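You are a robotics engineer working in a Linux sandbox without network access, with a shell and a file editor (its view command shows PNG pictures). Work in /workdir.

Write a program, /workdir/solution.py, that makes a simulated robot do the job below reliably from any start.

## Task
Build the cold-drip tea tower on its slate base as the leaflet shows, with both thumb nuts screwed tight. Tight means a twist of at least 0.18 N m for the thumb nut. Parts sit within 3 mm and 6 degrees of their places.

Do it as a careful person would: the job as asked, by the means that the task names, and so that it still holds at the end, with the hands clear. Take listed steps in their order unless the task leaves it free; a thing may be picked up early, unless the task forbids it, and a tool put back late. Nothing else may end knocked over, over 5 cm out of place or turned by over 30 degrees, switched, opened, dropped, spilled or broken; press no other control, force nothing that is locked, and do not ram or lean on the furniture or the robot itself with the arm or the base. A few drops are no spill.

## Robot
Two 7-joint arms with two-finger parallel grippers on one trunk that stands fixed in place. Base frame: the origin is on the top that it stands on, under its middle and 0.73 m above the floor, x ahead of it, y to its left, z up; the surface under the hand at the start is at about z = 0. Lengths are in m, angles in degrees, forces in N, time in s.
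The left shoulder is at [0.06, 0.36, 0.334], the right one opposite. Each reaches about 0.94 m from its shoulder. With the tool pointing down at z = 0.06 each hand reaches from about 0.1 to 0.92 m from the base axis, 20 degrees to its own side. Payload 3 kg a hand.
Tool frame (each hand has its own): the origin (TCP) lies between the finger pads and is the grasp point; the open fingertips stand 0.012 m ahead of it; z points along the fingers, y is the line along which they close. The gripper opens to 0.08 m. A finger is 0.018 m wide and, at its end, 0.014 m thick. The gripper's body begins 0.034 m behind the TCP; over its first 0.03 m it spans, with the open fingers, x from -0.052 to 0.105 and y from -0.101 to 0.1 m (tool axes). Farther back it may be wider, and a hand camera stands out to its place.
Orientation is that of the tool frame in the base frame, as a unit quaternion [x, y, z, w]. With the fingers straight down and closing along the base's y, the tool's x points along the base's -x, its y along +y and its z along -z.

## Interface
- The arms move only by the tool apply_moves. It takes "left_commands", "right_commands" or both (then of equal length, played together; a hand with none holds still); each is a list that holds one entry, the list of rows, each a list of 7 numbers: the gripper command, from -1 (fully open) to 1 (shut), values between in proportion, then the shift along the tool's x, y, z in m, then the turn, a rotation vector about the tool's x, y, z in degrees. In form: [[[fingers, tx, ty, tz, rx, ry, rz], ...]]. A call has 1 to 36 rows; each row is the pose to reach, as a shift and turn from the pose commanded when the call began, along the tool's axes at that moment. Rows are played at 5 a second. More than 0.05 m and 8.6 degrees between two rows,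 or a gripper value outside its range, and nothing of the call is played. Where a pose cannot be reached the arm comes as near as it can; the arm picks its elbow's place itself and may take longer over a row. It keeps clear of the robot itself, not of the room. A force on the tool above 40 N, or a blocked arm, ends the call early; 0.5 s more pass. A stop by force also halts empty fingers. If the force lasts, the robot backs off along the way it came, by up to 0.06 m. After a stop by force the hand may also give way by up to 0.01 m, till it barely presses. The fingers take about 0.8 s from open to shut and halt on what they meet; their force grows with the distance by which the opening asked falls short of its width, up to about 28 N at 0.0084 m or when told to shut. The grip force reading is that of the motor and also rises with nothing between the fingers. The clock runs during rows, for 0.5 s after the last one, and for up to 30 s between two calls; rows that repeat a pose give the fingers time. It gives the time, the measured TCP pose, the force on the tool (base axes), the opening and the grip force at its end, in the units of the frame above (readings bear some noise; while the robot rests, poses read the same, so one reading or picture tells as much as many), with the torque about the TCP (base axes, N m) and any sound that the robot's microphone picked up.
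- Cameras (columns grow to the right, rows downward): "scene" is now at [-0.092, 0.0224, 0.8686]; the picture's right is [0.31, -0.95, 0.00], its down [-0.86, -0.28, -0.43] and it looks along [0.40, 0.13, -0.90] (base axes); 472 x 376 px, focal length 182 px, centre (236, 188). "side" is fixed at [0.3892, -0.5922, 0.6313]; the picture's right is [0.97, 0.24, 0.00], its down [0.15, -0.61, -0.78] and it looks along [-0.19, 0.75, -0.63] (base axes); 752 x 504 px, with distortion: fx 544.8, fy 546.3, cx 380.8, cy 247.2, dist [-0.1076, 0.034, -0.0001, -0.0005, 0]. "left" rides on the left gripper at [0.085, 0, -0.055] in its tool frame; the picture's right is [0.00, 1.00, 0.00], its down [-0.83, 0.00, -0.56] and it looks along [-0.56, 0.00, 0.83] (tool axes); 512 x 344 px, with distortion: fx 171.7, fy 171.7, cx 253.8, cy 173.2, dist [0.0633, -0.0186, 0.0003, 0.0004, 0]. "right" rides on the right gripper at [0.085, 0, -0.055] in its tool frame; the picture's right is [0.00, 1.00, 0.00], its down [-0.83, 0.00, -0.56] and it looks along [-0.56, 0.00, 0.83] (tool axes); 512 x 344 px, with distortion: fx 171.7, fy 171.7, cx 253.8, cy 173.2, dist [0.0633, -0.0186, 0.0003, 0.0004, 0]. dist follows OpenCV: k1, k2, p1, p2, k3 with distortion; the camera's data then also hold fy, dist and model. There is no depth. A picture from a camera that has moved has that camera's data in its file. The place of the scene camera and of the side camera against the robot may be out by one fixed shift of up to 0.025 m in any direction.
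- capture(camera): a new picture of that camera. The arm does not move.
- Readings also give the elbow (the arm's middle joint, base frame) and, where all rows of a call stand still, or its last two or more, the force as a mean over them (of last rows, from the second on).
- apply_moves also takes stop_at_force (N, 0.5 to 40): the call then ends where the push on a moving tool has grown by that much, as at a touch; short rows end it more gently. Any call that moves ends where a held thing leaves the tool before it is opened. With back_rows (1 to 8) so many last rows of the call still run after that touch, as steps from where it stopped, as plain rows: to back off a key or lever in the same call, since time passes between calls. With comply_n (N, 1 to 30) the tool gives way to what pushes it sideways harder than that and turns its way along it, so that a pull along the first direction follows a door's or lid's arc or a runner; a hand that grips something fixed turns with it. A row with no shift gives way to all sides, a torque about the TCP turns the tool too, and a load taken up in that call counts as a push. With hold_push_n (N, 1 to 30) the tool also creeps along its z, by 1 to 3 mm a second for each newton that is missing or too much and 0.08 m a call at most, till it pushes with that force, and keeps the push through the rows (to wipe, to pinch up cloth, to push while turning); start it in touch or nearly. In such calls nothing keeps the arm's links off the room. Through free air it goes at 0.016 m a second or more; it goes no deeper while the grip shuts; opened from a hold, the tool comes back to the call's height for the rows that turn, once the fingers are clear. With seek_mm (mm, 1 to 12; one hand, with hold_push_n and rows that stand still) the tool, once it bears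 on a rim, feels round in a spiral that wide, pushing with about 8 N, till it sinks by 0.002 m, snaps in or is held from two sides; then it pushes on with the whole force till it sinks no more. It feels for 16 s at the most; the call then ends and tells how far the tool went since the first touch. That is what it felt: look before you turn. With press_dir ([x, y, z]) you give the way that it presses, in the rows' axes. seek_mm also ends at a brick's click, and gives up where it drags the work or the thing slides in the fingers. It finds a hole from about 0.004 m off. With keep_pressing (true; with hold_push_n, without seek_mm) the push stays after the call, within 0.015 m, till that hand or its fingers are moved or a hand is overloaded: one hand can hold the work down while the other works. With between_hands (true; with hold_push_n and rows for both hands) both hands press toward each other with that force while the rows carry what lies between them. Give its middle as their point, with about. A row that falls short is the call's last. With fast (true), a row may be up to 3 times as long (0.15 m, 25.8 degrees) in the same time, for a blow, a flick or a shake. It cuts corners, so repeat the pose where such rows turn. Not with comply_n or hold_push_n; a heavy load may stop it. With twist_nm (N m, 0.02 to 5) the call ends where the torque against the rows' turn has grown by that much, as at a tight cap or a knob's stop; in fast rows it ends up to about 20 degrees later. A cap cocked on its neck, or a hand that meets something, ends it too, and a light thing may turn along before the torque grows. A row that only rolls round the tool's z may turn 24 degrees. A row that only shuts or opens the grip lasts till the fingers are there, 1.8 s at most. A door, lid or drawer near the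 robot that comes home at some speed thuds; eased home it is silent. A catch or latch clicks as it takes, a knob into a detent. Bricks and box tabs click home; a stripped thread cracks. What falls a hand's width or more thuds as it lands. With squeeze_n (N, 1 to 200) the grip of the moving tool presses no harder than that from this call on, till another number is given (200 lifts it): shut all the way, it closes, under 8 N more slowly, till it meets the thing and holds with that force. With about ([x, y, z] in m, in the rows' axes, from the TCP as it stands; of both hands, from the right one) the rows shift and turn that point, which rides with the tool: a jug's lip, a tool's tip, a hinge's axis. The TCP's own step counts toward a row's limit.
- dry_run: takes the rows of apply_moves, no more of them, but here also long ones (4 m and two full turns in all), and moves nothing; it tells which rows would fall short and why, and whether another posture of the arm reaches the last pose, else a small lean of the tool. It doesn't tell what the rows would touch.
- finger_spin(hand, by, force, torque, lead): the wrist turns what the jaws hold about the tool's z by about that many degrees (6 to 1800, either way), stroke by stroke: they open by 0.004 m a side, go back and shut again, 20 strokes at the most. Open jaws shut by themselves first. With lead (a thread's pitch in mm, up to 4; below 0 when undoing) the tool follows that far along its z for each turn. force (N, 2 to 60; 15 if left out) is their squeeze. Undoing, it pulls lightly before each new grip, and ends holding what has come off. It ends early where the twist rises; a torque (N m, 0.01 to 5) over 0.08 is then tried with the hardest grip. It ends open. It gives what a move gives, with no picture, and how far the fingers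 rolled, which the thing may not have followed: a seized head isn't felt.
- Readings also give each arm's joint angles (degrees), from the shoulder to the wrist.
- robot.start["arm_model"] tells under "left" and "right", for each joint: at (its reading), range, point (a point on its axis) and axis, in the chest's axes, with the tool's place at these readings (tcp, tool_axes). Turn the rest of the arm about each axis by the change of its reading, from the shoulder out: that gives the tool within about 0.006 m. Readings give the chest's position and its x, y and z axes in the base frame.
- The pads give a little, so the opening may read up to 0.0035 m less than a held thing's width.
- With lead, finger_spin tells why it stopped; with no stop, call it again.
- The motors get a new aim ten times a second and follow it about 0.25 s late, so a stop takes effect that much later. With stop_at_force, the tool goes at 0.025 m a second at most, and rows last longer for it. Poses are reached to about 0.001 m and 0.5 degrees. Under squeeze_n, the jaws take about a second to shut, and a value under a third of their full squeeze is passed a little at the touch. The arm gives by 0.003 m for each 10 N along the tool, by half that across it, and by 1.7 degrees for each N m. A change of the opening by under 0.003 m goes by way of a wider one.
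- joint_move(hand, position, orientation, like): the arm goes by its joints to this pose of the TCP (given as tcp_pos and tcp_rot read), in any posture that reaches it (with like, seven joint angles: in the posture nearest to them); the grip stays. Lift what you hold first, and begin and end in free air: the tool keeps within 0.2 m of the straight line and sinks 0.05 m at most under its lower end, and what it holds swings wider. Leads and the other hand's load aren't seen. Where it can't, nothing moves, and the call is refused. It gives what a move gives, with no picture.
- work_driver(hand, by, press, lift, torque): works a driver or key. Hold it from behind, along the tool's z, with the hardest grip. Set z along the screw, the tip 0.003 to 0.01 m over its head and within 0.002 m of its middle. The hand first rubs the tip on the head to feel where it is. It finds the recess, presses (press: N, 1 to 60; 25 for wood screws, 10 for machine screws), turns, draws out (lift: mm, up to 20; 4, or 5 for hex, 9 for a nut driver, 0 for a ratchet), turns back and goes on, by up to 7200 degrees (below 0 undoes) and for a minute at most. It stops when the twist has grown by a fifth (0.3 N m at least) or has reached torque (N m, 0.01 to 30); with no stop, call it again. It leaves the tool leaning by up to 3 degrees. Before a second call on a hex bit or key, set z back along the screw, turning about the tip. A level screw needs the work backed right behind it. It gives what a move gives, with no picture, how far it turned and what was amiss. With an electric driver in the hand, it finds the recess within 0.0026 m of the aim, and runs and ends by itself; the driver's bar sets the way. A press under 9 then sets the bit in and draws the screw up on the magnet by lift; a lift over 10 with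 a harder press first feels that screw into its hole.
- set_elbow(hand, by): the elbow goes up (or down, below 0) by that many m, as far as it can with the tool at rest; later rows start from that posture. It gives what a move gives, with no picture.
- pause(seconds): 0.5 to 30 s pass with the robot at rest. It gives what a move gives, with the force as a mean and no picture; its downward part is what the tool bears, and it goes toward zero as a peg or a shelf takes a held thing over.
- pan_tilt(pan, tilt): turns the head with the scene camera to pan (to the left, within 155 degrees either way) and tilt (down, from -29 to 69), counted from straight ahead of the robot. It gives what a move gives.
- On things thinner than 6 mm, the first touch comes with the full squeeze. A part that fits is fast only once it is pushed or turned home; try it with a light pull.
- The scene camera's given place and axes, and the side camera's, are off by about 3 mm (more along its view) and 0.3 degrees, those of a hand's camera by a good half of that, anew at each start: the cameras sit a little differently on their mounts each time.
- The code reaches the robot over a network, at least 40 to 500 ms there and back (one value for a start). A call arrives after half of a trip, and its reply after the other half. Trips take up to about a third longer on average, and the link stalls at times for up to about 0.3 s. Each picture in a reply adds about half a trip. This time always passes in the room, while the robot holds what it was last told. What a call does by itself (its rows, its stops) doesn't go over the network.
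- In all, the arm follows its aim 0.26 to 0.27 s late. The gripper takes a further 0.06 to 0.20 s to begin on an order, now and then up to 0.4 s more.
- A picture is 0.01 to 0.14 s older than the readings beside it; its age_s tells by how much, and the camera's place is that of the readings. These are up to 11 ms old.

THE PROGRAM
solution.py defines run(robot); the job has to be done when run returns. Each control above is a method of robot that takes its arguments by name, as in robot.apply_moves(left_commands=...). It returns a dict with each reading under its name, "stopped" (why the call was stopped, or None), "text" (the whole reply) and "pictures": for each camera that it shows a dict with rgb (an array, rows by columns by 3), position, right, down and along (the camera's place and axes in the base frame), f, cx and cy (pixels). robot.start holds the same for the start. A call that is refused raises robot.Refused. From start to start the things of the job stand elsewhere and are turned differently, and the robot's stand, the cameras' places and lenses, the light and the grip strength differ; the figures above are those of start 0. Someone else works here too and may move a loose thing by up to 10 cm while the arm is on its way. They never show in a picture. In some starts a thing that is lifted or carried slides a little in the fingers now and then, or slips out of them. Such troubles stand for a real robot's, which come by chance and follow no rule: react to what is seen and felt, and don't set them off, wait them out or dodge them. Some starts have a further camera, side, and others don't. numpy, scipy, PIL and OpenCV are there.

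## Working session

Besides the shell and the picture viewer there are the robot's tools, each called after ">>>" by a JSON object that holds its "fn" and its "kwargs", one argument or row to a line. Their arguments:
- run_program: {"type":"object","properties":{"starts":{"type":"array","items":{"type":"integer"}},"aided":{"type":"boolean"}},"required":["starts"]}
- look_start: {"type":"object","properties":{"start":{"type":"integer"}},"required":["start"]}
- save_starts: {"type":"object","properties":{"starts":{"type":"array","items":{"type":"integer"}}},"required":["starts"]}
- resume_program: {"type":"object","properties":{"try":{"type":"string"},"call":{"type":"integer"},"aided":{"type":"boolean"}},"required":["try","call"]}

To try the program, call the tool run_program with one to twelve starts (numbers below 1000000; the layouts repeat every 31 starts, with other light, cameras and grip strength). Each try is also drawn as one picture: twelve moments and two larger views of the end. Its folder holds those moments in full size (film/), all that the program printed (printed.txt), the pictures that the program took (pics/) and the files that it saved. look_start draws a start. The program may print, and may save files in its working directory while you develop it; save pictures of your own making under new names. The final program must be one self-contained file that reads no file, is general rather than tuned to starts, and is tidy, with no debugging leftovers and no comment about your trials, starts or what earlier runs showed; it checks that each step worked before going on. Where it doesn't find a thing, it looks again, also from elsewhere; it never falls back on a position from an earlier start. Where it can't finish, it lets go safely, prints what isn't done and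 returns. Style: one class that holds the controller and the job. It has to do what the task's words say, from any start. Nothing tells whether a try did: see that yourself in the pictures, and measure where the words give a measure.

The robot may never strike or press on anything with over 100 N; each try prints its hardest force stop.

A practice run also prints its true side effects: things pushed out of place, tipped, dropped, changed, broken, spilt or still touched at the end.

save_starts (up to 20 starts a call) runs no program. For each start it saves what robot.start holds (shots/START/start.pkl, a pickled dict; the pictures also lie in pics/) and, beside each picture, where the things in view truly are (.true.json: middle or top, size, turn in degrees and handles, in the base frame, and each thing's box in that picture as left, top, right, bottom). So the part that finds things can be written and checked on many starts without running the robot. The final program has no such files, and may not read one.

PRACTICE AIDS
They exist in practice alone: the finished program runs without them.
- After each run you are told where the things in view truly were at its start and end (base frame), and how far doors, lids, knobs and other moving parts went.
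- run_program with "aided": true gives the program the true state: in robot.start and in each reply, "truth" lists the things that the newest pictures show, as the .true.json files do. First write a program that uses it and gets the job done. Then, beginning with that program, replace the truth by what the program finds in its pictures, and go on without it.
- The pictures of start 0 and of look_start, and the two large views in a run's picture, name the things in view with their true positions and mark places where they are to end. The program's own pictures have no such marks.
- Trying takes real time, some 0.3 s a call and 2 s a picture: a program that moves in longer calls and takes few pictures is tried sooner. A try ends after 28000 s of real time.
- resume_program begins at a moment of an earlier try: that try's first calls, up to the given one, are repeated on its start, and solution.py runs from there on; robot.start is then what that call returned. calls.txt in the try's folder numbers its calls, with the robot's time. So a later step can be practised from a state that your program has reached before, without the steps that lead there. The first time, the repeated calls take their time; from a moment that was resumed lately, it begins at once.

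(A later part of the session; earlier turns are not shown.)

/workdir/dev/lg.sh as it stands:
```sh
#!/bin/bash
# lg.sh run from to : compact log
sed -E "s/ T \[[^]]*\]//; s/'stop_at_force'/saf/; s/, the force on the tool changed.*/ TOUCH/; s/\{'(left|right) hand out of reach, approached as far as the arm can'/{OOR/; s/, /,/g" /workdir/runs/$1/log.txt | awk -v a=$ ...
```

>>> {"fn": "run_program", "kwargs": {
  "starts": [55,57,58,52,41,38,37,53,59,60,61,39],
  "aided": true
}}

```text
start 55: the program ran to its end; ended at 1305 s after 535 calls; force stops 0; side effects: none; picture: runs/030_start55/film.png
truly, at the start (base frame, m): slate base middle [0.258, 0.079, 0.07], turned -9.0 degrees; carafe middle [0.246, 0.215, 0.04], turned 76.0 degrees; pillar middle [0.49, 0.217, 0.045], turned -15.0 degrees; pillar middle [0.406, 0.14, 0.045], turned 12.0 degrees; yoke middle [0.383, 0.379, 0.007], turned 149.0 degrees; leaf chamber middle [0.063, 0.201, 0.034], turned 127.0 degrees; filter middle [0.449, -0.168, 0.039], turned -145.0 degrees; drip valve middle [0.256, -0.17, 0.02], turned -145.0 degrees; water globe middle [0.402, -0.054, 0.037], turned 6.0 degrees; globe lid middle [0.483, 0.152, 0.014], turned -13.0 degrees; thumb nut middle [0.177, 0.394, 0.011], turned 94.0 degrees; thumb nut middle [0.303, -0.038, 0.011], turned 114.0 degrees; leaflet middle [0.648, 0.064, 0.133], turned -89.0 degrees
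truly, at the end (base frame, m): slate base middle [0.261, 0.079, 0.07], turned -9.0 degrees; carafe middle [0.261, 0.08, 0.06], turned 7.0 degrees; pillar middle [0.191, 0.09, 0.065], turned -54.0 degrees; pillar middle [0.33, 0.069, 0.065], turned -84.0 degrees; yoke middle [0.26, 0.08, 0.117], turned -9.0 degrees; leaf chamber middle [0.063, 0.201, 0.034], turned 127.0 degrees; filter middle [0.449, -0.168, 0.039], turned -145.0 degrees; drip valve middle [0.256, -0.17, 0.02], turned -145.0 degrees; water globe middle [0.402, -0.054, 0.037], turned 6.0 degrees; globe lid middle [0.483, 0.152, 0.014], turned -13.0 degrees; thumb nut middle [0.177, 0.394, 0.011], turned 94.0 degrees; thumb nut middle [0.33, 0.069, 0.134], turned 174.0 degrees
Setback: the thumb nut was in the fingers' way
Setback: the thumb nut was in the fingers' way
Setback: the thumb nut was in the fingers' way
Setback: the thumb nut was in the fingers' way
Setback: the thumb nut was in the fingers' way
Setback: the thumb nut was in the fingers' way
Setback: the thumb nut was in the fingers' way
Not done: fit the thumb nut, fit the leaf chamber, fit the filter, fit the drip valve, fit the water globe, fit the lid
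built 5 cpu 47

start 57: the program ran to its end; ended at 1182 s after 490 calls; force stops 0; side effects: none; picture: runs/030_start57/film.png
truly, at the start (base frame, m): slate base middle [0.304, 0.088, 0.07], turned -94.0 degrees; carafe middle [0.471, 0.147, 0.04], turned -64.0 degrees; pillar middle [0.176, 0.393, 0.045], turned -97.0 degrees; pillar middle [0.429, -0.185, 0.045], turned -129.0 degrees; yoke middle [0.46, 0.365, 0.007], turned -88.0 degrees; leaf chamber middle [0.355, 0.361, 0.034], turned -171.0 degrees; filter middle [0.182, 0.181, 0.039], turned 26.0 degrees; drip valve middle [0.311, -0.275, 0.02], turned -124.0 degrees; water globe middle [0.14, 0.022, 0.037], turned -30.0 degrees; globe lid middle [0.321, -0.08, 0.014], turned 178.0 degrees; thumb nut middle [0.197, 0.325, 0.011], turned 17.0 degrees; thumb nut middle [0.096, -0.22, 0.011], turned 124.0 degrees; leaflet middle [0.652, 0.084, 0.133], turned -90.0 degrees
truly, at the end (base frame, m): slate base middle [0.302, 0.088, 0.07], turned -97.0 degrees; carafe middle [0.304, 0.089, 0.06], turned -71.0 degrees; pillar middle [0.31, 0.158, 0.065], turned 3.0 degrees; pillar middle [0.294, 0.019, 0.065], turned -76.0 degrees; yoke middle [0.302, 0.087, 0.117], turned -97.0 degrees; leaf chamber middle [0.302, 0.087, 0.138], turned -176.0 degrees; filter middle [0.302, 0.088, 0.148], turned 99.0 degrees; drip valve middle [0.303, 0.088, 0.184], turned -101.0 degrees; water globe middle [0.303, 0.088, 0.231], turned -137.0 degrees; globe lid middle [0.303, 0.089, 0.274], turned 131.0 degrees; thumb nut middle [0.311, 0.158, 0.134], turned -87.0 degrees; thumb nut middle [0.294, 0.019, 0.134], turned 38.0 degrees
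The tower is built and both thumb nuts are tight.
built 11 cpu 44

start 58: the program ran to its end; ended at 464 s after 194 calls; force stops 0; side effects: none; picture: runs/030_start58/film.png
truly, at the start (base frame, m): slate base middle [0.264, 0.238, 0.07], turned 172.0 degrees; carafe middle [0.211, 0.5, 0.04], turned -94.0 degrees; pillar middle [0.214, 0.398, 0.045], turned 5.0 degrees; pillar middle [0.466, 0.197, 0.045], turned 65.0 degrees; yoke middle [0.417, 0.438, 0.007], turned -86.0 degrees; leaf chamber middle [0.272, 0.592, 0.034], turned 179.0 degrees; filter middle [0.318, 0.036, 0.039], turned -98.0 degrees; drip valve middle [0.475, -0.053, 0.02], turned 87.0 degrees; water globe middle [0.456, 0.033, 0.037], turned 81.0 degrees; globe lid middle [0.357, -0.193, 0.014], turned -150.0 degrees; thumb nut middle [0.336, 0.429, 0.011], turned -26.0 degrees; thumb nut middle [0.228, 0.037, 0.011], turned 73.0 degrees; leaflet middle [0.64, 0.19, 0.133], turned -93.0 degrees
truly, at the end (base frame, m): slate base middle [0.264, 0.238, 0.07], turned 172.0 degrees; carafe middle [0.263, 0.238, 0.06], turned 118.0 degrees; pillar middle [0.205, 0.41, 0.014], turned 87.0 degrees; pillar middle [0.333, 0.229, 0.065], turned 17.0 degrees; yoke middle [0.417, 0.438, 0.007], turned -86.0 degrees; leaf chamber middle [0.272, 0.592, 0.034], turned 179.0 degrees; filter middle [0.318, 0.036, 0.039], turned -98.0 degrees; drip valve middle [0.475, -0.053, 0.02], turned 87.0 degrees; water globe middle [0.456, 0.033, 0.037], turned 81.0 degrees; globe lid middle [0.357, -0.193, 0.014], turned -150.0 degrees; thumb nut middle [0.336, 0.429, 0.011], turned -26.0 degrees; thumb nut middle [0.228, 0.037, 0.011], turned 73.0 degrees
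Setback: the pillar slipped out of the fingers
Setback: the right hand did not get through: not there
Setback: the right hand did not get through: not there
Setback: the right hand did not get through: not there
Setback: the right hand did not get through: not there
Setback: the right hand did not get through: not there
Setback: the right hand did not get through: not there
Setback: the right hand did not get through: not there
Not done: fit the pillar, fit the yoke, fit the thumb nut, fit the thumb nut, fit the leaf chamber, fit the filter, fit the drip valve, fit the water globe, fit the lid
built 2 cpu 52

start 52: the program ran to its end; ended at 1890 s after 713 calls; force stops 0; side effects: none; picture: runs/030_start52/film.png
truly, at the start (base frame, m): slate base middle [0.237, -0.038, 0.07], turned -4.0 degrees; carafe middle [0.347, 0.32, 0.04], turned 3.0 degrees; pillar middle [0.331, 0.189, 0.045], turned 34.0 degrees; pillar middle [0.498, -0.356, 0.045], turned 30.0 degrees; yoke middle [0.461, 0.171, 0.007], turned -99.0 degrees; leaf chamber middle [0.185, 0.106, 0.034], turned 78.0 degrees; filter middle [0.417, -0.293, 0.039], turned 90.0 degrees; drip valve middle [0.174, -0.276, 0.02], turned -161.0 degrees; water globe middle [0.168, -0.183, 0.037], turned -102.0 degrees; globe lid middle [0.47, -0.022, 0.014], turned 171.0 degrees; thumb nut middle [0.264, 0.325, 0.011], turned -161.0 degrees; thumb nut middle [0.421, -0.162, 0.011], turned -151.0 degrees; leaflet middle [0.633, 0.0, 0.133], turned -89.0 degrees
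truly, at the end (base frame, m): slate base middle [0.237, -0.037, 0.07], turned -6.0 degrees; carafe middle [0.236, -0.037, 0.06], turned -33.0 degrees; pillar middle [0.167, -0.03, 0.065], turned 58.0 degrees; pillar middle [0.306, -0.045, 0.065], turned 24.0 degrees; yoke middle [0.237, -0.037, 0.117], turned 174.0 degrees; leaf chamber middle [0.236, -0.037, 0.138], turned -138.0 degrees; filter middle [0.236, -0.037, 0.148], turned 84.0 degrees; drip valve middle [0.236, -0.037, 0.184], turned -137.0 degrees; water globe middle [0.237, -0.037, 0.231], turned -8.0 degrees; globe lid middle [0.237, -0.037, 0.274], turned 115.0 degrees; thumb nut middle [0.167, -0.029, 0.134], turned -54.0 degrees; thumb nut middle [0.306, -0.044, 0.134], turned -155.0 degrees
Setback: the yoke slipped out of the fingers
Setback: the thumb nut is not where it was
Setback: the thumb nut is not where it seemed to be
Setback: the left hand did not get through: not there
Setback: the left hand did not get through: not there
Setback: the right hand did not get through: not there
The tower is built and both thumb nuts are tight.
built 11 cpu 78

start 41: the program ran to its end; ended at 2439 s after 869 calls; force stops 0; side effects: none; picture: runs/030_start41/film.png
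truly, at the start (base frame, m): slate base middle [0.215, 0.076, 0.07], turned 108.0 degrees; carafe middle [0.21, 0.345, 0.04], turned 107.0 degrees; pillar middle [0.272, -0.074, 0.045], turned -137.0 degrees; pillar middle [0.225, -0.137, 0.045], turned -34.0 degrees; yoke middle [0.427, 0.197, 0.007], turned -90.0 degrees; leaf chamber middle [-0.012, 0.197, 0.034], turned -91.0 degrees; filter middle [0.206, -0.244, 0.039], turned -90.0 degrees; drip valve middle [0.416, 0.048, 0.02], turned 18.0 degrees; water globe middle [0.356, -0.228, 0.037], turned -61.0 degrees; globe lid middle [0.089, -0.171, 0.014], turned 56.0 degrees; thumb nut middle [0.313, 0.255, 0.011], turned 108.0 degrees; thumb nut middle [0.442, -0.092, 0.011], turned -22.0 degrees; leaflet middle [0.594, -0.062, 0.133], turned -88.0 degrees
truly, at the end (base frame, m): slate base middle [0.212, 0.074, 0.07], turned 105.0 degrees; carafe middle [0.212, 0.074, 0.06], turned 164.0 degrees; pillar middle [0.23, 0.007, 0.065], turned -102.0 degrees; pillar middle [0.195, 0.142, 0.065], turned -118.0 degrees; yoke middle [0.213, 0.074, 0.117], turned -75.0 degrees; leaf chamber middle [0.212, 0.074, 0.138], turned 55.0 degrees; filter middle [0.212, 0.074, 0.148], turned -166.0 degrees; drip valve middle [0.212, 0.075, 0.184], turned 68.0 degrees; water globe middle [0.212, 0.074, 0.231], turned -66.0 degrees; globe lid middle [0.212, 0.074, 0.274], turned 101.0 degrees; thumb nut middle [0.194, 0.142, 0.134], turned 96.0 degrees; thumb nut middle [0.231, 0.006, 0.134], turned 27.0 degrees
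Setback: the carafe slipped out of the fingers
Setback: the left hand did not get through: no way
Setback: the leaf chamber is not where it was
Setback: the left hand did not get through: not there
Setback: the leaf chamber is not where it was
Setback: the left hand did not get through: no way
Setback: the drip valve slipped out of the fingers
Setback: the drip valve slipped out of the fingers
The tower is built and both thumb nuts are tight.
built 11 cpu 132

start 38: the program ran to its end; ended at 1568 s after 639 calls; force stops 0; side effects: none; picture: runs/030_start38/film.png
truly, at the start (base frame, m): slate base middle [0.325, -0.02, 0.07], turned -90.0 degrees; carafe middle [0.17, -0.063, 0.04], turned 81.0 degrees; pillar middle [0.111, 0.167, 0.045], turned -163.0 degrees; pillar middle [0.324, -0.372, 0.045], turned 36.0 degrees; yoke middle [0.402, 0.163, 0.007], turned -16.0 degrees; leaf chamber middle [0.189, 0.381, 0.034], turned -71.0 degrees; filter middle [0.217, -0.154, 0.039], turned -65.0 degrees; drip valve middle [0.466, -0.212, 0.02], turned -27.0 degrees; water globe middle [0.448, 0.014, 0.037], turned -71.0 degrees; globe lid middle [0.105, -0.235, 0.014], turned -83.0 degrees; thumb nut middle [0.239, 0.136, 0.011], turned 71.0 degrees; thumb nut middle [0.24, -0.217, 0.011], turned 177.0 degrees; leaflet middle [0.631, -0.064, 0.133], turned -87.0 degrees
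truly, at the end (base frame, m): slate base middle [0.324, -0.02, 0.07], turned -92.0 degrees; carafe middle [0.325, -0.019, 0.06], turned 99.0 degrees; pillar middle [0.326, 0.05, 0.065], turned -155.0 degrees; pillar middle [0.322, -0.089, 0.065], turned 12.0 degrees; yoke middle [0.325, -0.019, 0.117], turned 88.0 degrees; leaf chamber middle [0.324, -0.019, 0.138], turned -143.0 degrees; filter middle [0.324, -0.019, 0.148], turned -107.0 degrees; drip valve middle [0.324, -0.019, 0.184], turned 2.0 degrees; water globe middle [0.324, -0.019, 0.231], turned 29.0 degrees; globe lid middle [0.325, -0.018, 0.274], turned -66.0 degrees; thumb nut middle [0.326, 0.05, 0.134], turned 27.0 degrees; thumb nut middle [0.322, -0.09, 0.134], turned -152.0 degrees
Setback: the lid did not go in
The tower is built and both thumb nuts are tight.
built 11 cpu 66

start 37: the program ran to its end; ended at 1518 s after 616 calls; force stops 0; side effects: none; picture: runs/030_start37/film.png
truly, at the start (base frame, m): slate base middle [0.344, -0.033, 0.07], turned -84.0 degrees; carafe middle [0.204, 0.111, 0.04], turned -142.0 degrees; pillar middle [0.443, 0.109, 0.045], turned -139.0 degrees; pillar middle [0.14, -0.172, 0.045], turned 99.0 degrees; yoke middle [0.364, 0.269, 0.007], turned -56.0 degrees; leaf chamber middle [0.217, 0.289, 0.034], turned -110.0 degrees; filter middle [0.343, -0.204, 0.039], turned 91.0 degrees; drip valve middle [0.473, -0.074, 0.02], turned 42.0 degrees; water globe middle [0.409, -0.327, 0.037], turned 83.0 degrees; globe lid middle [0.054, -0.197, 0.014], turned -32.0 degrees; thumb nut middle [0.21, -0.069, 0.011], turned -180.0 degrees; thumb nut middle [0.11, -0.012, 0.011], turned -53.0 degrees; leaflet middle [0.64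, -0.01, 0.133], turned -87.0 degrees
truly, at the end (base frame, m): slate base middle [0.343, -0.032, 0.07], turned -86.0 degrees; carafe middle [0.343, -0.031, 0.06], turned -145.0 degrees; pillar middle [0.338, 0.037, 0.065], turned -114.0 degrees; pillar middle [0.348, -0.102, 0.065], turned 93.0 degrees; yoke middle [0.344, -0.032, 0.117], turned -86.0 degrees; leaf chamber middle [0.343, -0.032, 0.138], turned -95.0 degrees; filter middle [0.343, -0.032, 0.148], turned -86.0 degrees; drip valve middle [0.344, -0.032, 0.184], turned -143.0 degrees; water globe middle [0.344, -0.032, 0.231], turned 87.0 degrees; globe lid middle [0.344, -0.031, 0.274], turned -40.0 degrees; thumb nut middle [0.348, -0.102, 0.134], turned 94.0 degrees; thumb nut middle [0.338, 0.038, 0.134], turned -26.0 degrees
Setback: the carafe is not where it was
Setback: the left hand did not get through: no way
Setback: the left hand did not get through: no way
The tower is built and both thumb nuts are tight.
built 11 cpu 118

start 53: the program ran to its end; ended at 3461 s after 1791 calls; force stops 0; side effects: none; picture: runs/030_start53/film.png
truly, at the start (base frame, m): slate base middle [0.215, 0.12, 0.07], turned -139.0 degrees; carafe middle [0.222, 0.483, 0.04], turned 154.0 degrees; pillar middle [0.322, 0.333, 0.045], turned 120.0 degrees; pillar middle [0.421, -0.162, 0.045], turned -150.0 degrees; yoke middle [0.429, 0.278, 0.007], turned -77.0 degrees; leaf chamber middle [0.2, 0.34, 0.034], turned -89.0 degrees; filter middle [0.192, -0.214, 0.039], turned -165.0 degrees; drip valve middle [0.453, 0.042, 0.02], turned 88.0 degrees; water globe middle [0.341, -0.146, 0.037], turned 112.0 degrees; globe lid middle [0.363, -0.283, 0.014], turned 140.0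 degrees; thumb nut middle [0.138, 0.492, 0.011], turned 151.0 degrees; thumb nut middle [0.52, -0.115, 0.011], turned -51.0 degrees; leaflet middle [0.616, 0.148, 0.133], turned -89.0 degrees
truly, at the end (base frame, m): 
Setback: the pillar did not go in
Setback: the pillar slipped out of the fingers
Setback: the pillar is not where it was
Setback: the pillar slipped out of the fingers
Setback: the pillar slipped out of the fingers
Setback: the drip valve slipped out of the fingers
Setback: the drip valve did not go in
Setback: the drip valve did not go in
Setback: the drip valve is not where it seemed to be
Setback: the drip valve did not go in
Setback: the drip valve did not go in
Setback: the drip valve did not go in
Not done: fit the drip valve, fit the water globe, fit the lid
built 8 cpu 140

start 59: the program ran to its end; ended at 700 s after 336 calls; force stops 0; side effects: none; picture: runs/030_start59/film.png
truly, at the start (base frame, m): slate base middle [0.322, 0.175, 0.07], turned -89.0 degrees; carafe middle [0.089, 0.535, 0.04], turned 5.0 degrees; pillar middle [0.192, 0.205, 0.045], turned 147.0 degrees; pillar middle [0.372, 0.348, 0.045], turned -179.0 degrees; yoke middle [0.473, 0.428, 0.007], turned -84.0 degrees; leaf chamber middle [0.36, 0.529, 0.034], turned -55.0 degrees; filter middle [0.129, 0.112, 0.039], turned -97.0 degrees; drip valve middle [0.462, 0.096, 0.02], turned 169.0 degrees; water globe middle [0.22, -0.004, 0.037], turned 59.0 degrees; globe lid middle [0.415, -0.045, 0.014], turned -76.0 degrees; thumb nut middle [0.437, 0.207, 0.011], turned 3.0 degrees; thumb nut middle [0.332, -0.052, 0.011], turned 14.0 degrees; leaflet middle [0.645, 0.165, 0.133], turned -89.0 degrees
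truly, at the end (base frame, m): slate base middle [0.322, 0.177, 0.07], turned -89.0 degrees; carafe middle [0.323, 0.177, 0.06], turned -6.0 degrees; pillar middle [0.324, 0.107, 0.065], turned 99.0 degrees; pillar middle [0.376, 0.341, 0.045], turned -175.0 degrees; yoke middle [0.473, 0.428, 0.007], turned -84.0 degrees; leaf chamber middle [0.36, 0.529, 0.034], turned -55.0 degrees; filter middle [0.129, 0.112, 0.039], turned -97.0 degrees; drip valve middle [0.462, 0.096, 0.02], turned 169.0 degrees; water globe middle [0.22, -0.004, 0.037], turned 59.0 degrees; globe lid middle [0.415, -0.045, 0.014], turned -76.0 degrees; thumb nut middle [0.437, 0.207, 0.011], turned 3.0 degrees; thumb nut middle [0.332, -0.052, 0.011], turned 14.0 degrees; leaflet middle [0.645, 0.165, 0.133], turned -89.0 degrees
Setback: the carafe slipped out of the fingers
Setback: the pillar did not go in
Setback: the right hand did not get through: no way
Setback: the right hand did not get through: no way
Setback: the right hand did not get through: no way
Setback: the right hand did not get through: no way
Setback: the right hand did not get through: no way
Setback: the right hand did not get through: no way
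Setback: the right hand did not get through: no way
Not done: fit the pillar, fit the yoke, fit the thumb nut, fit the thumb nut, fit the leaf chamber, fit the filter, fit the drip valve, fit the water globe, fit the lid
built 2 cpu 34

start 60: the program ran to its end; ended at 1166 s after 486 calls; force stops 0; side effects: none; picture: runs/030_start60/film.png
truly, at the start (base frame, m): slate base middle [0.304, 0.074, 0.07], turned -91.0 degrees; carafe middle [0.224, 0.308, 0.04], turned -46.0 degrees; pillar middle [0.413, 0.097, 0.045], turned 136.0 degrees; pillar middle [0.442, -0.228, 0.045], turned 135.0 degrees; yoke middle [0.471, 0.262, 0.007], turned -103.0 degrees; leaf chamber middle [0.343, 0.251, 0.034], turned -166.0 degrees; filter middle [0.163, 0.033, 0.039], turned -166.0 degrees; drip valve middle [0.048, -0.098, 0.02], turned -87.0 degrees; water globe middle [0.163, -0.092, 0.037], turned 113.0 degrees; globe lid middle [0.381, -0.092, 0.014], turned 100.0 degrees; thumb nut middle [0.407, 0.437, 0.011], turned -79.0 degrees; thumb nut middle [0.469, -0.125, 0.011], turned 98.0 degrees; leaflet middle [0.647, 0.085, 0.133], turned -90.0 degrees
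truly, at the end (base frame, m): slate base middle [0.303, 0.074, 0.07], turned -94.0 degrees; carafe middle [0.304, 0.073, 0.06], turned -110.0 degrees; pillar middle [0.298, 0.004, 0.065], turned 73.0 degrees; pillar middle [0.308, 0.143, 0.065], turned -159.0 degrees; yoke middle [0.304, 0.074, 0.117], turned 86.0 degrees; leaf chamber middle [0.304, 0.073, 0.138], turned 42.0 degrees; filter middle [0.303, 0.074, 0.148], turned -163.0 degrees; drip valve middle [0.303, 0.074, 0.184], turned -70.0 degrees; water globe middle [0.303, 0.074, 0.231], turned 139.0 degrees; globe lid middle [0.303, 0.073, 0.274], turned 66.0 degrees; thumb nut middle [0.308, 0.144, 0.134], turned -148.0 degrees; thumb nut middle [0.299, 0.004, 0.134], turned 115.0 degrees
The tower is built and both thumb nuts are tight.
built 11 cpu 33

start 61: the program ran to its end; ended at 837 s after 325 calls; force stops 0; side effects: none; picture: runs/030_start61/film.png
truly, at the start (base frame, m): slate base middle [0.242, 0.077, 0.07], turned 6.0 degrees; carafe middle [0.284, 0.343, 0.04], turned 154.0 degrees; pillar middle [0.261, 0.185, 0.045], turned 38.0 degrees; pillar middle [0.186, -0.068, 0.045], turned 24.0 degrees; yoke middle [0.437, 0.326, 0.007], turned -75.0 degrees; leaf chamber middle [0.227, 0.471, 0.034], turned -82.0 degrees; filter middle [0.48, 0.144, 0.039], turned -142.0 degrees; drip valve middle [0.357, -0.258, 0.02], turned -5.0 degrees; water globe middle [0.458, -0.172, 0.037], turned 88.0 degrees; globe lid middle [0.46, -0.061, 0.014], turned 164.0 degrees; thumb nut middle [0.057, 0.229, 0.011], turned -169.0 degrees; thumb nut middle [0.341, -0.069, 0.011], turned 165.0 degrees; leaflet middle [0.632, 0.11, 0.133], turned -90.0 degrees
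truly, at the end (base frame, m): slate base middle [0.242, 0.077, 0.07], turned 6.0 degrees; carafe middle [0.242, 0.076, 0.06], turned 70.0 degrees; pillar middle [0.311, 0.084, 0.065], turned -27.0 degrees; pillar middle [0.172, 0.069, 0.065], turned -20.0 degrees; yoke middle [0.242, 0.076, 0.117], turned -174.0 degrees; leaf chamber middle [0.227, 0.471, 0.034], turned -82.0 degrees; filter middle [0.48, 0.144, 0.039], turned -142.0 degrees; drip valve middle [0.357, -0.258, 0.02], turned -5.0 degrees; water globe middle [0.458, -0.172, 0.037], turned 88.0 degrees; globe lid middle [0.46, -0.061, 0.014], turned 164.0 degrees; thumb nut middle [0.057, 0.229, 0.011], turned -169.0 degrees; thumb nut middle [0.341, -0.069, 0.011], turned 165.0 degrees
Setback: the right hand did not get through: not there
Setback: the thumb nut is out of reach
Setback: the thumb nut is out of reach
Setback: the thumb nut is out of reach
Setback: the thumb nut is out of reach
Setback: the thumb nut is out of reach
Setback: the thumb nut is out of reach
Not done: fit the thumb nut, fit the thumb nut, fit the leaf chamber, fit the filter, fit the drip valve, fit the water globe, fit the lid
built 4 cpu 47

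start 39: the program ran to its end; ended at 1199 s after 500 calls; force stops 0; side effects: none; picture: runs/030_start39/film.png
truly, at the start (base frame, m): slate base middle [0.293, 0.034, 0.07], turned -178.0 degrees; carafe middle [0.327, 0.173, 0.04], turned 154.0 degrees; pillar middle [0.47, 0.094, 0.045], turned -178.0 degrees; pillar middle [0.125, 0.018, 0.045], turned 172.0 degrees; yoke middle [0.453, 0.308, 0.007], turned -96.0 degrees; leaf chamber middle [0.124, 0.151, 0.034], turned -109.0 degrees; filter middle [0.213, 0.237, 0.039], turned 165.0 degrees; drip valve middle [0.311, -0.154, 0.02], turned -176.0 degrees; water globe middle [0.486, -0.2, 0.037], turned -96.0 degrees; globe lid middle [0.304, -0.312, 0.014], turned 11.0 degrees; thumb nut middle [0.216, 0.317, 0.011], turned -77.0 degrees; thumb nut middle [0.447, 0.048, 0.011], turned 73.0 degrees; leaflet middle [0.645, 0.081, 0.133], turned -89.0 degrees
truly, at the end (base frame, m): slate base middle [0.293, 0.036, 0.07], turned -179.0 degrees; carafe middle [0.293, 0.035, 0.06], turned 155.0 degrees; pillar middle [0.363, 0.037, 0.065], turned -142.0 degrees; pillar middle [0.223, 0.034, 0.065], turned 135.0 degrees; yoke middle [0.292, 0.035, 0.117], turned -179.0 degrees; leaf chamber middle [0.293, 0.035, 0.138], turned -157.0 degrees; filter middle [0.293, 0.036, 0.148], turned 116.0 degrees; drip valve middle [0.293, 0.035, 0.184], turned -175.0 degrees; water globe middle [0.292, 0.035, 0.231], turned -55.0 degrees; globe lid middle [0.293, 0.036, 0.274], turned -17.0 degrees; thumb nut middle [0.363, 0.036, 0.134], turned -42.0 degrees; thumb nut middle [0.223, 0.035, 0.134], turned 17.0 degrees
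The tower is built and both thumb nuts are tight.
built 11 cpu 33
```

```bash
cd /workdir; n=$(grep -n "SETBACK" runs/030_start55/log.txt | head -1 | cut -d: -f2 | awk '{print $1}'); W=230 dev/lg.sh 030_start55 $((n-14)) $((n+1)); echo; grep -E "PLAN" runs/030_start55/log.txt | tail -7
```

```text
 260  663.2     l 1r  p [329.6,68.2,144.7] [-2.2,-0.0] F [0.6,0.1,-0.5] w 0.0397 0.1 q [22,-4,26,157,4,27,42]  
 260  663.2 TIGHTEN 0.36 None
 261  664.4     l 2r  p [329.7,69.4,144.3] [38.1,-0.1] F [0.5,0.8,0.7] w 0.0397 0.1 q [20,-5,28,157,5,27,82]  
 262  665.8     l 1r {'squeeze_n': 200} p [330.2,69.0,144.4] [37.7,-0.1] F [2.2,-1.1,-0.4] w 0.0261 22.3 q [20,-5,28,157,5,27,82]  
 263  667.0     l 21r {'twist_nm': 0.27} p [330.6,69.0,144.5] [37.6,-0.1] F [-0.6,-1.2,0.1] w 0.0261 21.5 q [20,-5,28,157,5,27,81] stopped in row 2 (left hand): the torque grew by the amount asked; the commanded pose is now th 
 264  668.1     l 1r  p [330.5,69.1,144.4] [37.3,-0.1] F [0.8,1.0,-0.1] w 0.04 0.1 q [20,-5,28,157,5,27,81]  
 264  668.1 TIGHTEN 0.27 stopped in row 2 (left hand): the torque grew by the amount asked; the commanded pose is now the measured one
 264  668.1 TURNED 2890.0
 265  669.8     l 4r  p [329.8,68.7,204.6] [37.3,-0.1] F [-0.1,-0.2,-0.2] w 0.04 0.0 q [22,-15,27,155,11,39,77]  
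 266  669.8 PLACED thumb nut [-0.1,1.0] [0.124,0.145] tilt 0 yaw 174.0 -9.0
 266  669.8 MARK ===== ('thumb nut',0.07,0.139,0.131)
 266  669.8 PLAN left lean 60 yaws 20.0 None relay [array([0.34,0.22,0.  ]),0,60,np.float64(50.0)] at [172.3,394.0] 0
 267  677.8     l 19r  p [173.2,394.2,119.6] [19.9,59.9] F [0.2,0.4,-0.3] w 0.0461 0.1 q [-1,-1,-18,166,1,74,0]  
 268  679.3     l joint_move  p [172.4,393.5,118.7] [19.9,59.9] F [0.3,-0.1,-0.7] w 0.0461 0.1 q [-1,-1,-18,167,1,74,0]  
 269  679.3 SEEN thumb nut 0.012 0.7082 0.8696
 269  679.3 FIND thumb nut True moved [4.6,-0.5] err [-0.1,-0.5] z [0.0,0.021] tilt 0
 270  681.6     l 5r  p [177.1,395.0,46.3] [19.9,60.0] F [-0.4,0.1,-0.6] w 0.0461 0.0 q [-1,18,-15,162,8,60,-5]  
 271  682.6     l 1r  p [177.0,392.7,49.5] [19.3,59.8] F [-0.1,0.7,0.0] w 0.0461 0.0 q [0,18,-14,163,8,61,-5]  
 272  682.6 SEEN thumb nut 0.012 0.9534 0.8696
 272  682.6 FIND thumb nut True moved [-0.3,0.3] err [-0.5,-0.2] z [0.0,0.021] tilt 0
 273  684.1     l 1r  p [176.9,392.7,49.4] [19.4,59.9] F [0.8,-0.3,-0.4] w 0.0461 0.1 q [0,18,-14,163,8,61,-5]  
 274  687.2     l 10r {saf: 3} p [176.9,392.5,22.6] [19.3,59.8] F [-0.1,-0.1,0.1] w 0.0461 0.1 q [-1,24,-13,161,10,56,-7] stopped in row 10 (left hand): the force on the tool changed by as much as was asked; the comma 
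 274  687.2 SETBACK the thumb nut was in the fingers' way
 274  687.2 MARK recover
 275  692.4     l 22r  p [177.2,392.2,341.1] [19.3,59.7] F [-0.9,0.0,0.7] w 0.0461 0.0 q [-4,-37,-13,156,0,120,9]  

 266  669.8 PLAN left lean 60 yaws 20.0 None relay [array([0.34, 0.22, 0.  ]), 0, 60, np.float64(50.0)] at [172.3, 394.0] 0
 310  776.2 PLAN left lean 60 yaws 20.0 None relay [array([0.34, 0.22, 0.  ]), 0, 60, np.float64(50.0)] at [176.3, 393.6] 0
 353  877.1 PLAN left lean 60 yaws 20.0 None relay [array([0.34, 0.22, 0.  ]), 0, 60, np.float64(50.0)] at [176.5, 393.7] 0
 396  978.0 PLAN left lean 60 yaws 20.0 None relay [array([0.34, 0.22, 0.  ]), 0, 60, np.float64(50.0)] at [176.5, 393.4] 0
 439 1078.5 PLAN left lean 60 yaws 20.0 None relay [array([0.34, 0.22, 0.  ]), 0, 60, np.float64(50.0)] at [176.4, 393.4] 0
 482 1179.3 PLAN left lean 60 yaws 20.0 None relay [array([0.34, 0.22, 0.  ]), 0, 60, np.float64(50.0)] at [176.5, 393.6] 0
 525 1279.8 PLAN left lean 60 yaws 20.0 None relay [array([0.34, 0.22, 0.  ]), 0, 60, np.float64(50.0)] at [176.3, 393.5] 0
```

```bash
cd /workdir && W=230 dev/lg.sh 030_start58 0 9999 | grep -E "PLAN|SETBACK|EXAMINED|TRUTH" | cut -c1-200; n=$(grep "SETBACK" runs/030_start58/log.txt | sed -n 2p | awk '{print $1}'); W=260 dev/lg.sh 030_start58 $((n-8)) $((n+12)) | grep -v LIES
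```

```text
  49  127.3 TRUTH []
  49  127.3 PLAN left lean 45 yaws 20.0 None relay [array([ 0.5,-0.2, 0. ]),0,45,np.float64(220.0)] at [211.6,498.9] 0
  67  173.7 PLAN right lean 0 yaws 20.0 220.0 relay None at [500.0,-200.0] 0
  94  234.5 PLAN right lean 0 yaws 40.0 180.0 relay None at [466.6,199.0] 0
 118  269.5 PLAN left lean 55 yaws 20.0 None relay [array([ 0.3 ,-0.08, 0.  ]),0,55,np.float64(300.0)] at [213.7,396.8] 0
 134  311.9 SETBACK the pillar slipped out of the fingers
 157  361.2 TRUTH [('pillar',[0.205,0.41,0.014],90)]
 171  393.5 EXAMINED pillar 90 [ 0.2035  0.4095 -3.2773] err [-1.5,-0.5] z [-0.005,0.032] tilt 90
 171  393.5 PLAN right lean 35 yaws -25.0 None relay [array([ 0.52,-0.38,90.  ]),90,np.int64(35),np.float64(0.0)] at [203.5,409.5] 90
 181  435.1 SETBACK the right hand did not get through: not there
 184  441.6 SETBACK the right hand did not get through: not there
 186  445.5 SETBACK the right hand did not get through: not there
 188  449.4 SETBACK the right hand did not get through: not there
 190  455.1 SETBACK the right hand did not get through: not there
 192  460.4 SETBACK the right hand did not get through: not there
 173  404.8     l joint_move  p [-50.5,780.3,360.0] [104.7,-0.1] F [0.1,-0.2,-0.6] w 0.08 0.0 q [-102,-21,-3,137,-1,64,1]  
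 174  416.7     r 36r  p [523.7,-170.9,341.6] [-51.2,24.6] F [0.1,-0.1,-0.5] w 0.046 0.0 q [-41,-4,54,120,26,76,54]  
 175  422.5     r 36r  p [236.6,369.0,341.5] [-28.1,34.7] F [-0.4,0.0,0.7] w 0.046 0.1 q [-78,-49,122,68,74,91,76]  {OOR: 'row 26 (row 26: the arm would meet the other arm; short by 0.023 m and 0.0 degrees)'}
 176  423.5     r joint_move  p [236.7,368.9,341.3] [-28.2,34.6] F [0.1,0.6,-0.8] w 0.046 0.2 q [-76,-51,118,68,77,93,76]  
 177  427.9     r joint_move  p [236.7,368.7,341.2] [-28.5,34.7] F [0.2,0.0,-0.3] w 0.046 0.0 q [41,42,42,72,8,67,99]  
 178  429.2     r joint_move  p [236.1,368.9,341.1] [-27.9,34.9] F [-0.1,0.7,0.3] w 0.046 0.1 q [52,38,24,71,21,69,92]  
 179  430.6     r joint_move  p [236.5,368.5,341.5] [-27.8,34.7] F [-0.3,0.0,0.1] w 0.046 0.0 q [64,36,7,71,32,72,87]  
 180  434.3     r 12r  p [245.3,404.5,267.9] [-28.5,35.0] F [-0.2,-0.7,-0.4] w 0.046 0.1 q [65,48,7,62,32,69,87]  {OOR: 'row 5 (row 5: the arm would meet the other arm; short by 0.015 m and 0.0 degrees)'}
 181  435.1     r joint_move  p [245.2,404.5,268.0] [-28.5,35.0] F [0.5,-1.0,0.5] w 0.046 0.1 q [65,48,7,62,32,69,87]  
 181  435.1 SETBACK the right hand did not get through: not there
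 181  435.1 MARK recover
 182  436.8     r 5r  p [245.8,404.2,339.1] [-28.5,34.9] F [0.1,-0.4,-0.5] w 0.046 0.2 q [65,46,7,54,30,77,92]  
 183  439.7     r 36r  p [241.6,388.3,340.6] [-28.5,35.0] F [-0.2,0.1,0.6] w 0.046 0.2 q [64,41,8,63,31,74,90]  {OOR: 'row 3 (row 3: the arm would meet the other arm; short by 0.014 m and 0.0 degrees)'}
 184  441.6     r 36r  p [241.4,388.3,340.2] [-28.5,34.9] F [0.4,-0.8,0.0] w 0.046 0.2 q [64,41,8,63,31,74,90]  {OOR: 'row 1 (row 1: the arm would meet the other arm; short by 0.02 m and 0.0 degrees)'}
 184  441.6 SETBACK the right hand did not get through: not there
 184  441.6 MARK recover
 185  443.6     r 36r  p [241.4,388.3,340.2] [-28.5,34.9] F [-0.1,-0.2,0.5] w 0.046 0.1 q [64,41,8,63,31,74,90]  {OOR: 'row 1 (row 1: the arm would meet the other arm; short by 0.02 m and 0.0 degrees)'}
 186  445.5     r 36r  p [241.4,388.3,340.2] [-28.5,34.9] F [0.0,0.0,-0.5] w 0.046 0.0 q [64,41,8,63,31,74,90]  {OOR: 'row 1 (row 1: the arm would meet the other arm; short by 0.022 m and 0.0 degrees)'}
 186  445.5 SETBACK the right hand did not get through: not there
 186  445.5 MARK recover
 187  447.5     r 36r  p [241.4,388.3,340.2] [-28.5,34.9] F [0.4,0.1,-0.8] w 0.046 0.1 q [64,41,8,63,31,74,90]  {OOR: 'row 1 (row 1: the arm would meet the other arm; short by 0.022 m and 0.0 degrees)'}
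 188  449.4     r 36r  p [241.4,388.3,340.2] [-28.5,34.9] F [0.1,0.2,0.6] w 0.046 0.1 q [64,41,8,63,31,74,90]  {OOR: 'row 1 (row 1: the arm would meet the other arm; short by 0.021 m and 0.0 degrees)'}
 188  449.4 SETBACK the right hand did not get through: not there
 188  449.4 MARK recover
 189  452.4     r 36r  p [241.4,388.3,340.2] [-28.5,34.9] F [-0.2,0.7,-1.1] w 0.046 0.0 q [64,41,8,63,31,74,90]  {OOR: 'row 1 (row 1: the arm would meet the other arm; short by 0.02 m and 0.0 degrees)'}
 190  455.1     r 36r  p [241.4,388.3,340.2] [-28.5,34.9] F [0.5,-0.1,0.5] w 0.046 0.1 q [64,41,8,63,31,74,90]  {OOR: 'row 1 (row 1: the arm would meet the other arm; short by 0.021 m and 0.0 degrees)'}
 190  455.1 SETBACK the right hand did not get through: not there
 190  455.1 MARK recover
 191  457.9     r 36r  p [241.4,388.3,340.2] [-28.5,34.9] F [1.0,-0.1,0.5] w 0.046 0.1 q [64,41,8,63,31,74,90]  {OOR: 'row 1 (row 1: the arm would meet the other arm; short by 0.021 m and 0.0 degrees)'}
 192  460.4     r 36r  p [241.4,388.3,340.2] [-28.5,34.9] F [-0.4,0.4,0.1] w 0.046 0.0 q [64,41,8,63,31,74,90]  {OOR: 'row 1 (row 1: the arm would meet the other arm; short by 0.022 m and 0.0 degrees)'}
 192  460.4 SETBACK the right hand did not get through: not there
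 193  462.4     r 36r  p [241.4,388.3,340.2] [-28.5,34.9] F [0.8,0.9,0.2] w 0.046 0.1 q [64,41,8,63,31,74,90]  {OOR: 'row 1 (row 1: the arm would meet the other arm; short by 0.022 m and 0.0 degrees)'}
```

```bash
cd /workdir && W=200 dev/lg.sh 030_start58 118 135 | grep -v LIES; echo; W=200 dev/lg.sh 030_start59 0 9999 | grep -E "PLAN|SETBACK|EXAMINED|TRUTH|LOWERED|HOLD|PLACED" | cut -c1-170 | tail -75
```

```text
 118  269.5 PLACED pillar [-0.3,0.7] [0.02,0.11] tilt 0 yaw 17.0 172.0
 118  269.5 SHOWS pillar 0.9397 [-0.1135  0.0827 -0.2473]
 118  269.5 MARK ===== ('pillar',0.07,0.139,0.02)
 118  269.5 PLAN left lean 55 yaws 20.0 None relay [array([ 0.3 ,-0.08, 0.  ]),0,55,np.float64(300.0)] at [213.7,396.8] 0
 119  280.4     r 36r  p [537.4,-601.3,314.1] [-60.0,0.2] F [-0.3,0.5,-0.8] w 0.0399 0.1 q [8,-1,-34,123,0,58,34]  
 120  287.0     r 30r  p [-50.1,-776.8,361.1] [-104.6,-0.0] F [-0.2,0.6,0.3] w 0.0399 0.1 q [-40,-41,-55,135,-34,75,28]  
 121  288.7     r joint_move  p [-50.0,-779.9,360.1] [-104.6,-0.1] F [-0.4,-0.3,0.4] w 0.0399 0.1 q [-70,-25,-32,136,-14,66,11]  
 122  290.5     r joint_move  p [-49.8,-779.9,360.4] [-104.6,-0.0] F [-0.1,0.6,-0.1] w 0.0399 0.0 q [-102,-21,-3,137,-1,64,0]  
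 123  296.4     l 26r  p [212.9,396.3,193.3] [20.3,54.8] F [-0.1,0.1,0.3] w 0.0456 0.1 q [-52,-19,38,162,10,89,-7]  
 124  298.4     l joint_move  p [214.0,396.5,192.2] [19.8,54.9] F [0.7,-0.4,0.1] w 0.0456 0.1 q [-15,-15,-2,162,2,88,2]  
 125  298.4 SEEN pillar 0.012 1.0 0.8696
 125  298.4 FIND pillar True moved [-0.3,0.1] err [-0.5,-1.1] z [0.0,0.09] tilt 0
 126  300.3     l 5r  p [213.6,395.7,122.9] [19.8,55.0] F [0.8,0.0,0.6] w 0.0456 0.0 q [-15,-1,-2,163,3,74,1]  
 127  300.3 SEEN pillar 0.012 1.0 0.8696
 127  300.3 FIND pillar True moved [-0.4,-0.0] err [-0.9,-1.1] z [0.0,0.09] tilt 0
 128  301.4     l 1r  p [213.3,396.7,123.1] [20.2,54.9] F [0.0,0.0,0.0] w 0.0456 0.1 q [-15,-1,-2,163,3,73,1]  
 129  304.0     l 10r {saf: 3} p [213.0,397.6,92.8] [20.2,54.9] F [-0.7,0.5,0.1] w 0.0456 0.1 q [-15,6,-2,162,3,67,1]  
 130  304.9     l 1r  p [213.1,397.6,92.9] [20.2,54.9] F [0.9,0.2,-0.8] w 0.0456 0.1 q [-15,5,-2,162,3,67,1]  
 131  306.1     l 1r {'squeeze_n': 200} p [213.1,397.6,92.9] [20.4,55.0] F [0.7,0.4,0.1] w 0.0254 27.1 q [-15,5,-2,162,3,67,1]  
 133  308.4     l 7r  p [213.0,397.4,192.1] [20.2,55.1] F [0.6,0.4,-0.8] w 0.0254 26.9 q [-15,-15,-2,162,2,88,2]  
 134  311.9     l 36r  p [289.3,351.4,260.1] [3.6,55.1] F [-0.1,0.6,0.1] w 0.0001 21.0 q [-6,-12,6,146,3,101,2] stopped in row 14 (left hand): the held thing left the tool; the commanded pose is now t
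 134  311.9 SETBACK the pillar slipped out of the fingers
 134  311.9 MARK recover
 135  313.0     l 1r  p [289.4,351.2,260.1] [3.8,55.1] F [-0.4,-0.5,0.2] w 0.014 0.0 q [-6,-12,6,146,3,101,2]  

  49  136.8 TRUTH []
  49  136.8 PLAN left lean 55 yaws 80.0 None relay [array([ 0.4,-0.2, 0. ]),0,55,np.float64(20.0)] at [86.7,536.9] 0
  68  190.5 PLAN right lean 0 yaws 30.0 320.0 relay None at [400.0,-200.0] 0
  83  229.9 SETBACK the carafe slipped out of the fingers
 108  299.1 TRUTH [('carafe',[0.361,-0.134,0.036],90)]
 119  341.9 EXAMINED carafe 90 [  0.3597  -0.1323 121.2156] err [-1.3,1.7] z [-0.001,0.073] tilt 90
 119  341.9 PLAN right lean 45 yaws 0.0 None relay [array([ 0.4,-0.2, 0. ]),0,np.int64(-35),np.float64(140.0)] at [359.7,-132.3] 90
 146  420.3 EXAMINED carafe 0 [ 0.4056 -0.2052  0.2877] err [0.6,0.8] z [0.0,0.08] tilt 0
 146  420.3 PLAN right lean 0 yaws 20.0 320.0 relay None at [405.6,-205.2] 0
 160  448.0 HOLD carafe met 0.91 change [-1.3,-0.3,-5.6] [0.0,0.2,-0.0] err [-0.4,0.2,7.2] tilt 0
 163  452.2 HOLD carafe met 0.85 change [-0.9,-0.3,-0.5] [-0.0,0.5,0.0] err [-0.0,0.9,0.3] tilt 0
 166  457.4 LOWERED 0.0006 [0. 0. 0.]
 169  460.5 PLACED carafe [1.0,0.0] [0.02,0.1] tilt 0 yaw -5.0 -89.0
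 169  460.5 PLAN right lean 0 yaws 140.0 0.0 relay None at [191.7,207.7] 0
 183  488.6 HOLD pillar met 0.67 change [0.3,0.1,0.3] [-0.0,-0.1,0.0] err [1.4,-0.4,-0.3] tilt 0
 186  491.4 HOLD pillar met 0.75 change [1.7,0.3,-0.3] [0.0,-0.4,-0.0] err [0.9,-0.6,-0.1] tilt 0
 190  503.6 LOWERED 0.0 [0. 0. 0.]
 193  506.4 PLACED pillar [0.8,-1.0] [0.02,0.11] tilt 0 yaw 99.0 -89.0
 193  506.4 PLAN right lean 0 yaws 110.0 0.0 relay None at [370.8,349.2] 0
 207  528.6 HOLD pillar met 0.91 change [0.3,-0.3,-0.2] [-0.0,-0.3,0.0] err [0.2,0.3,-0.2] tilt 0
 210  531.5 HOLD pillar met 0.93 change [-0.2,0.1,1.2] [0.0,0.1,-0.0] err [0.2,0.3,-0.5] tilt 0
 215  544.2 LOWERED 0.006 [0. 0. 0.]
 216  544.2 HOLD pillar met 0.72 change [1.2,-0.2,-1.2] [-0.0,-0.5,-0.0] err [0.1,0.6,1.0] tilt 1
 219  548.4 HOLD pillar met 0.89 change [-3.4,0.2,0.4] [0.0,1.5,-0.0] err [0.3,2.5,0.4] tilt 2
 221  551.9 LOWERED 0.1182 [ 0.1624 -0.1804  0.    ]
 224  554.0 HOLD pillar met 0.92 change [-2.1,-0.1,-0.1] [-0.0,1.0,-0.0] err [0.3,1.6,0.3] tilt 1
 229  566.2 LOWERED 0.0275 [0.1297 0.9191 0.    ]
 232  569.5 HOLD pillar met 0.94 change [-1.7,-0.0,1.2] [-0.1,1.1,-0.0] err [0.5,0.9,-0.7] tilt 2
 234  573.1 LOWERED 0.1182 [ 0.1927 -1.28    0.    ]
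 237  575.1 HOLD pillar met 0.95 change [-0.9,-0.1,-0.1] [-0.1,0.4,0.0] err [0.9,0.4,1.0] tilt 1
 239  578.7 LOWERED 0.1194 [-0.3373 -0.1964  0.5   ]
 242  580.7 HOLD pillar met 0.94 change [0.2,-0.2,-0.5] [-0.0,-0.0,-0.0] err [0.7,-0.6,1.7] tilt 1
 244  584.4 LOWERED 0.1187 [ 0.6622 -0.1657 -0.5   ]
 247  586.4 HOLD pillar met 0.94 change [-0.3,-0.0,0.0] [-0.0,0.2,-0.0] err [0.6,-0.6,0.8] tilt 1
 249  590.0 LOWERED 0.1184 [1.2479 0.3504 0.5   ]
 252  592.1 HOLD pillar met 0.94 change [-0.3,0.2,0.0] [0.0,0.2,0.0] err [0.5,-0.2,0.3] tilt 1
 254  595.7 LOWERED 0.1185 [-0.9223 -0.7128 -0.5   ]
 257  597.8 HOLD pillar met 0.94 change [-0.1,-0.1,0.0] [-0.1,0.2,0.0] err [0.8,-0.3,0.7] tilt 1
 259  601.3 LOWERED 0.1194 [-0.4014  2.0041  0.    ]
 262  603.4 HOLD pillar met 0.96 change [-0.2,0.1,0.1] [-0.0,0.1,-0.0] err [0.2,-0.6,0.3] tilt 1
 264  607.1 LOWERED 0.1184 [ 0.7225 -2.3659  0.    ]
 267  609.2 HOLD pillar met 0.95 change [-0.1,-0.1,-0.4] [-0.0,-0.0,0.0] err [0.8,-0.3,1.3] tilt 1
 269  612.9 LOWERED 0.1185 [ 1.3902 -1.1461  0.5   ]
 272  615.0 HOLD pillar met 0.94 change [-0.3,0.0,0.3] [0.0,0.2,0.0] err [0.3,-0.2,0.3] tilt 1
 274  618.5 LOWERED 0.1195 [-1.0662  0.7842 -0.5   ]
 277  620.5 HOLD pillar met 0.96 change [0.0,-0.3,0.1] [-0.0,0.1,0.0] err [0.1,-0.1,0.5] tilt 1
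 279  624.1 LOWERED 0.1199 [ 1.0011  2.0437 -0.5   ]
 282  626.1 HOLD pillar met 0.94 change [-0.6,0.4,0.0] [0.1,0.3,0.0] err [1.0,0.1,0.9] tilt 1
 284  629.7 LOWERED 0.1185 [-0.6729 -2.4058  0.5   ]
 287  631.8 HOLD pillar met 0.95 change [0.7,0.2,-0.1] [0.0,-0.4,0.0] err [1.2,-0.4,0.7] tilt 0
 289  635.3 LOWERED 0.1198 [0.0642 3.1181 0.    ]
 292  637.4 HOLD pillar met 0.94 change [-0.2,-0.3,-0.3] [-0.1,0.1,0.0] err [0.5,-0.1,1.2] tilt 1
 294  641.0 LOWERED 0.1195 [ 0.2576 -3.479   0.    ]
 297  643.0 HOLD pillar met 0.93 change [0.3,-0.2,0.4] [-0.0,0.0,-0.0] err [0.1,-0.3,0.8] tilt 1
 299  646.6 LOWERED 0.1196 [-2.0368 -0.2375  1.    ]
 302  648.8 HOLD pillar met 0.95 change [-0.7,0.3,0.1] [0.0,0.4,-0.0] err [0.5,0.7,0.2] tilt 1
 304  652.3 LOWERED 0.12 [ 2.3616 -0.1191 -1.    ]
 307  654.3 HOLD pillar met 0.94 change [-0.2,0.2,-0.4] [0.0,0.1,-0.0] err [0.7,-0.0,0.6] tilt 1
 309  658.0 LOWERED 0.1184 [-2.0849  1.3524  0.    ]
 312  660.1 HOLD pillar met 0.95 change [-1.2,-0.7,0.0] [-0.1,0.7,0.0] err [-0.4,-0.2,0.8] tilt 1
 314  663.8 LOWERED 0.1188 [ 2.4059 -1.7189  0.    ]
 317  665.9 HOLD pillar met 0.92 change [0.8,0.3,0.1] [0.1,-0.4,0.0] err [0.8,-0.6,0.4] tilt 0
 319  669.4 LOWERED 0.1196 [2.3202 1.4762 0.    ]
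 322  671.4 HOLD pillar met 0.95 change [-1.0,0.2,-0.2] [0.1,0.4,0.0] err [0.6,0.4,1.3] tilt 1
 324  675.3 LOWERED 0.1172 [-1.9935 -1.8393  0.    ]
 325  676.4 SETBACK the pillar did not go in
 333  696.0 SETBACK the right hand did not get through: no way
 334  697.4 SETBACK the right hand did not get through: no way
 335  698.7 SETBACK the right hand did not get through: no way
 336  700.0 SETBACK the right hand did not get through: no way
 336  700.0 SETBACK the right hand did not get through: no way
 336  700.0 SETBACK the right hand did not get through: no way
```

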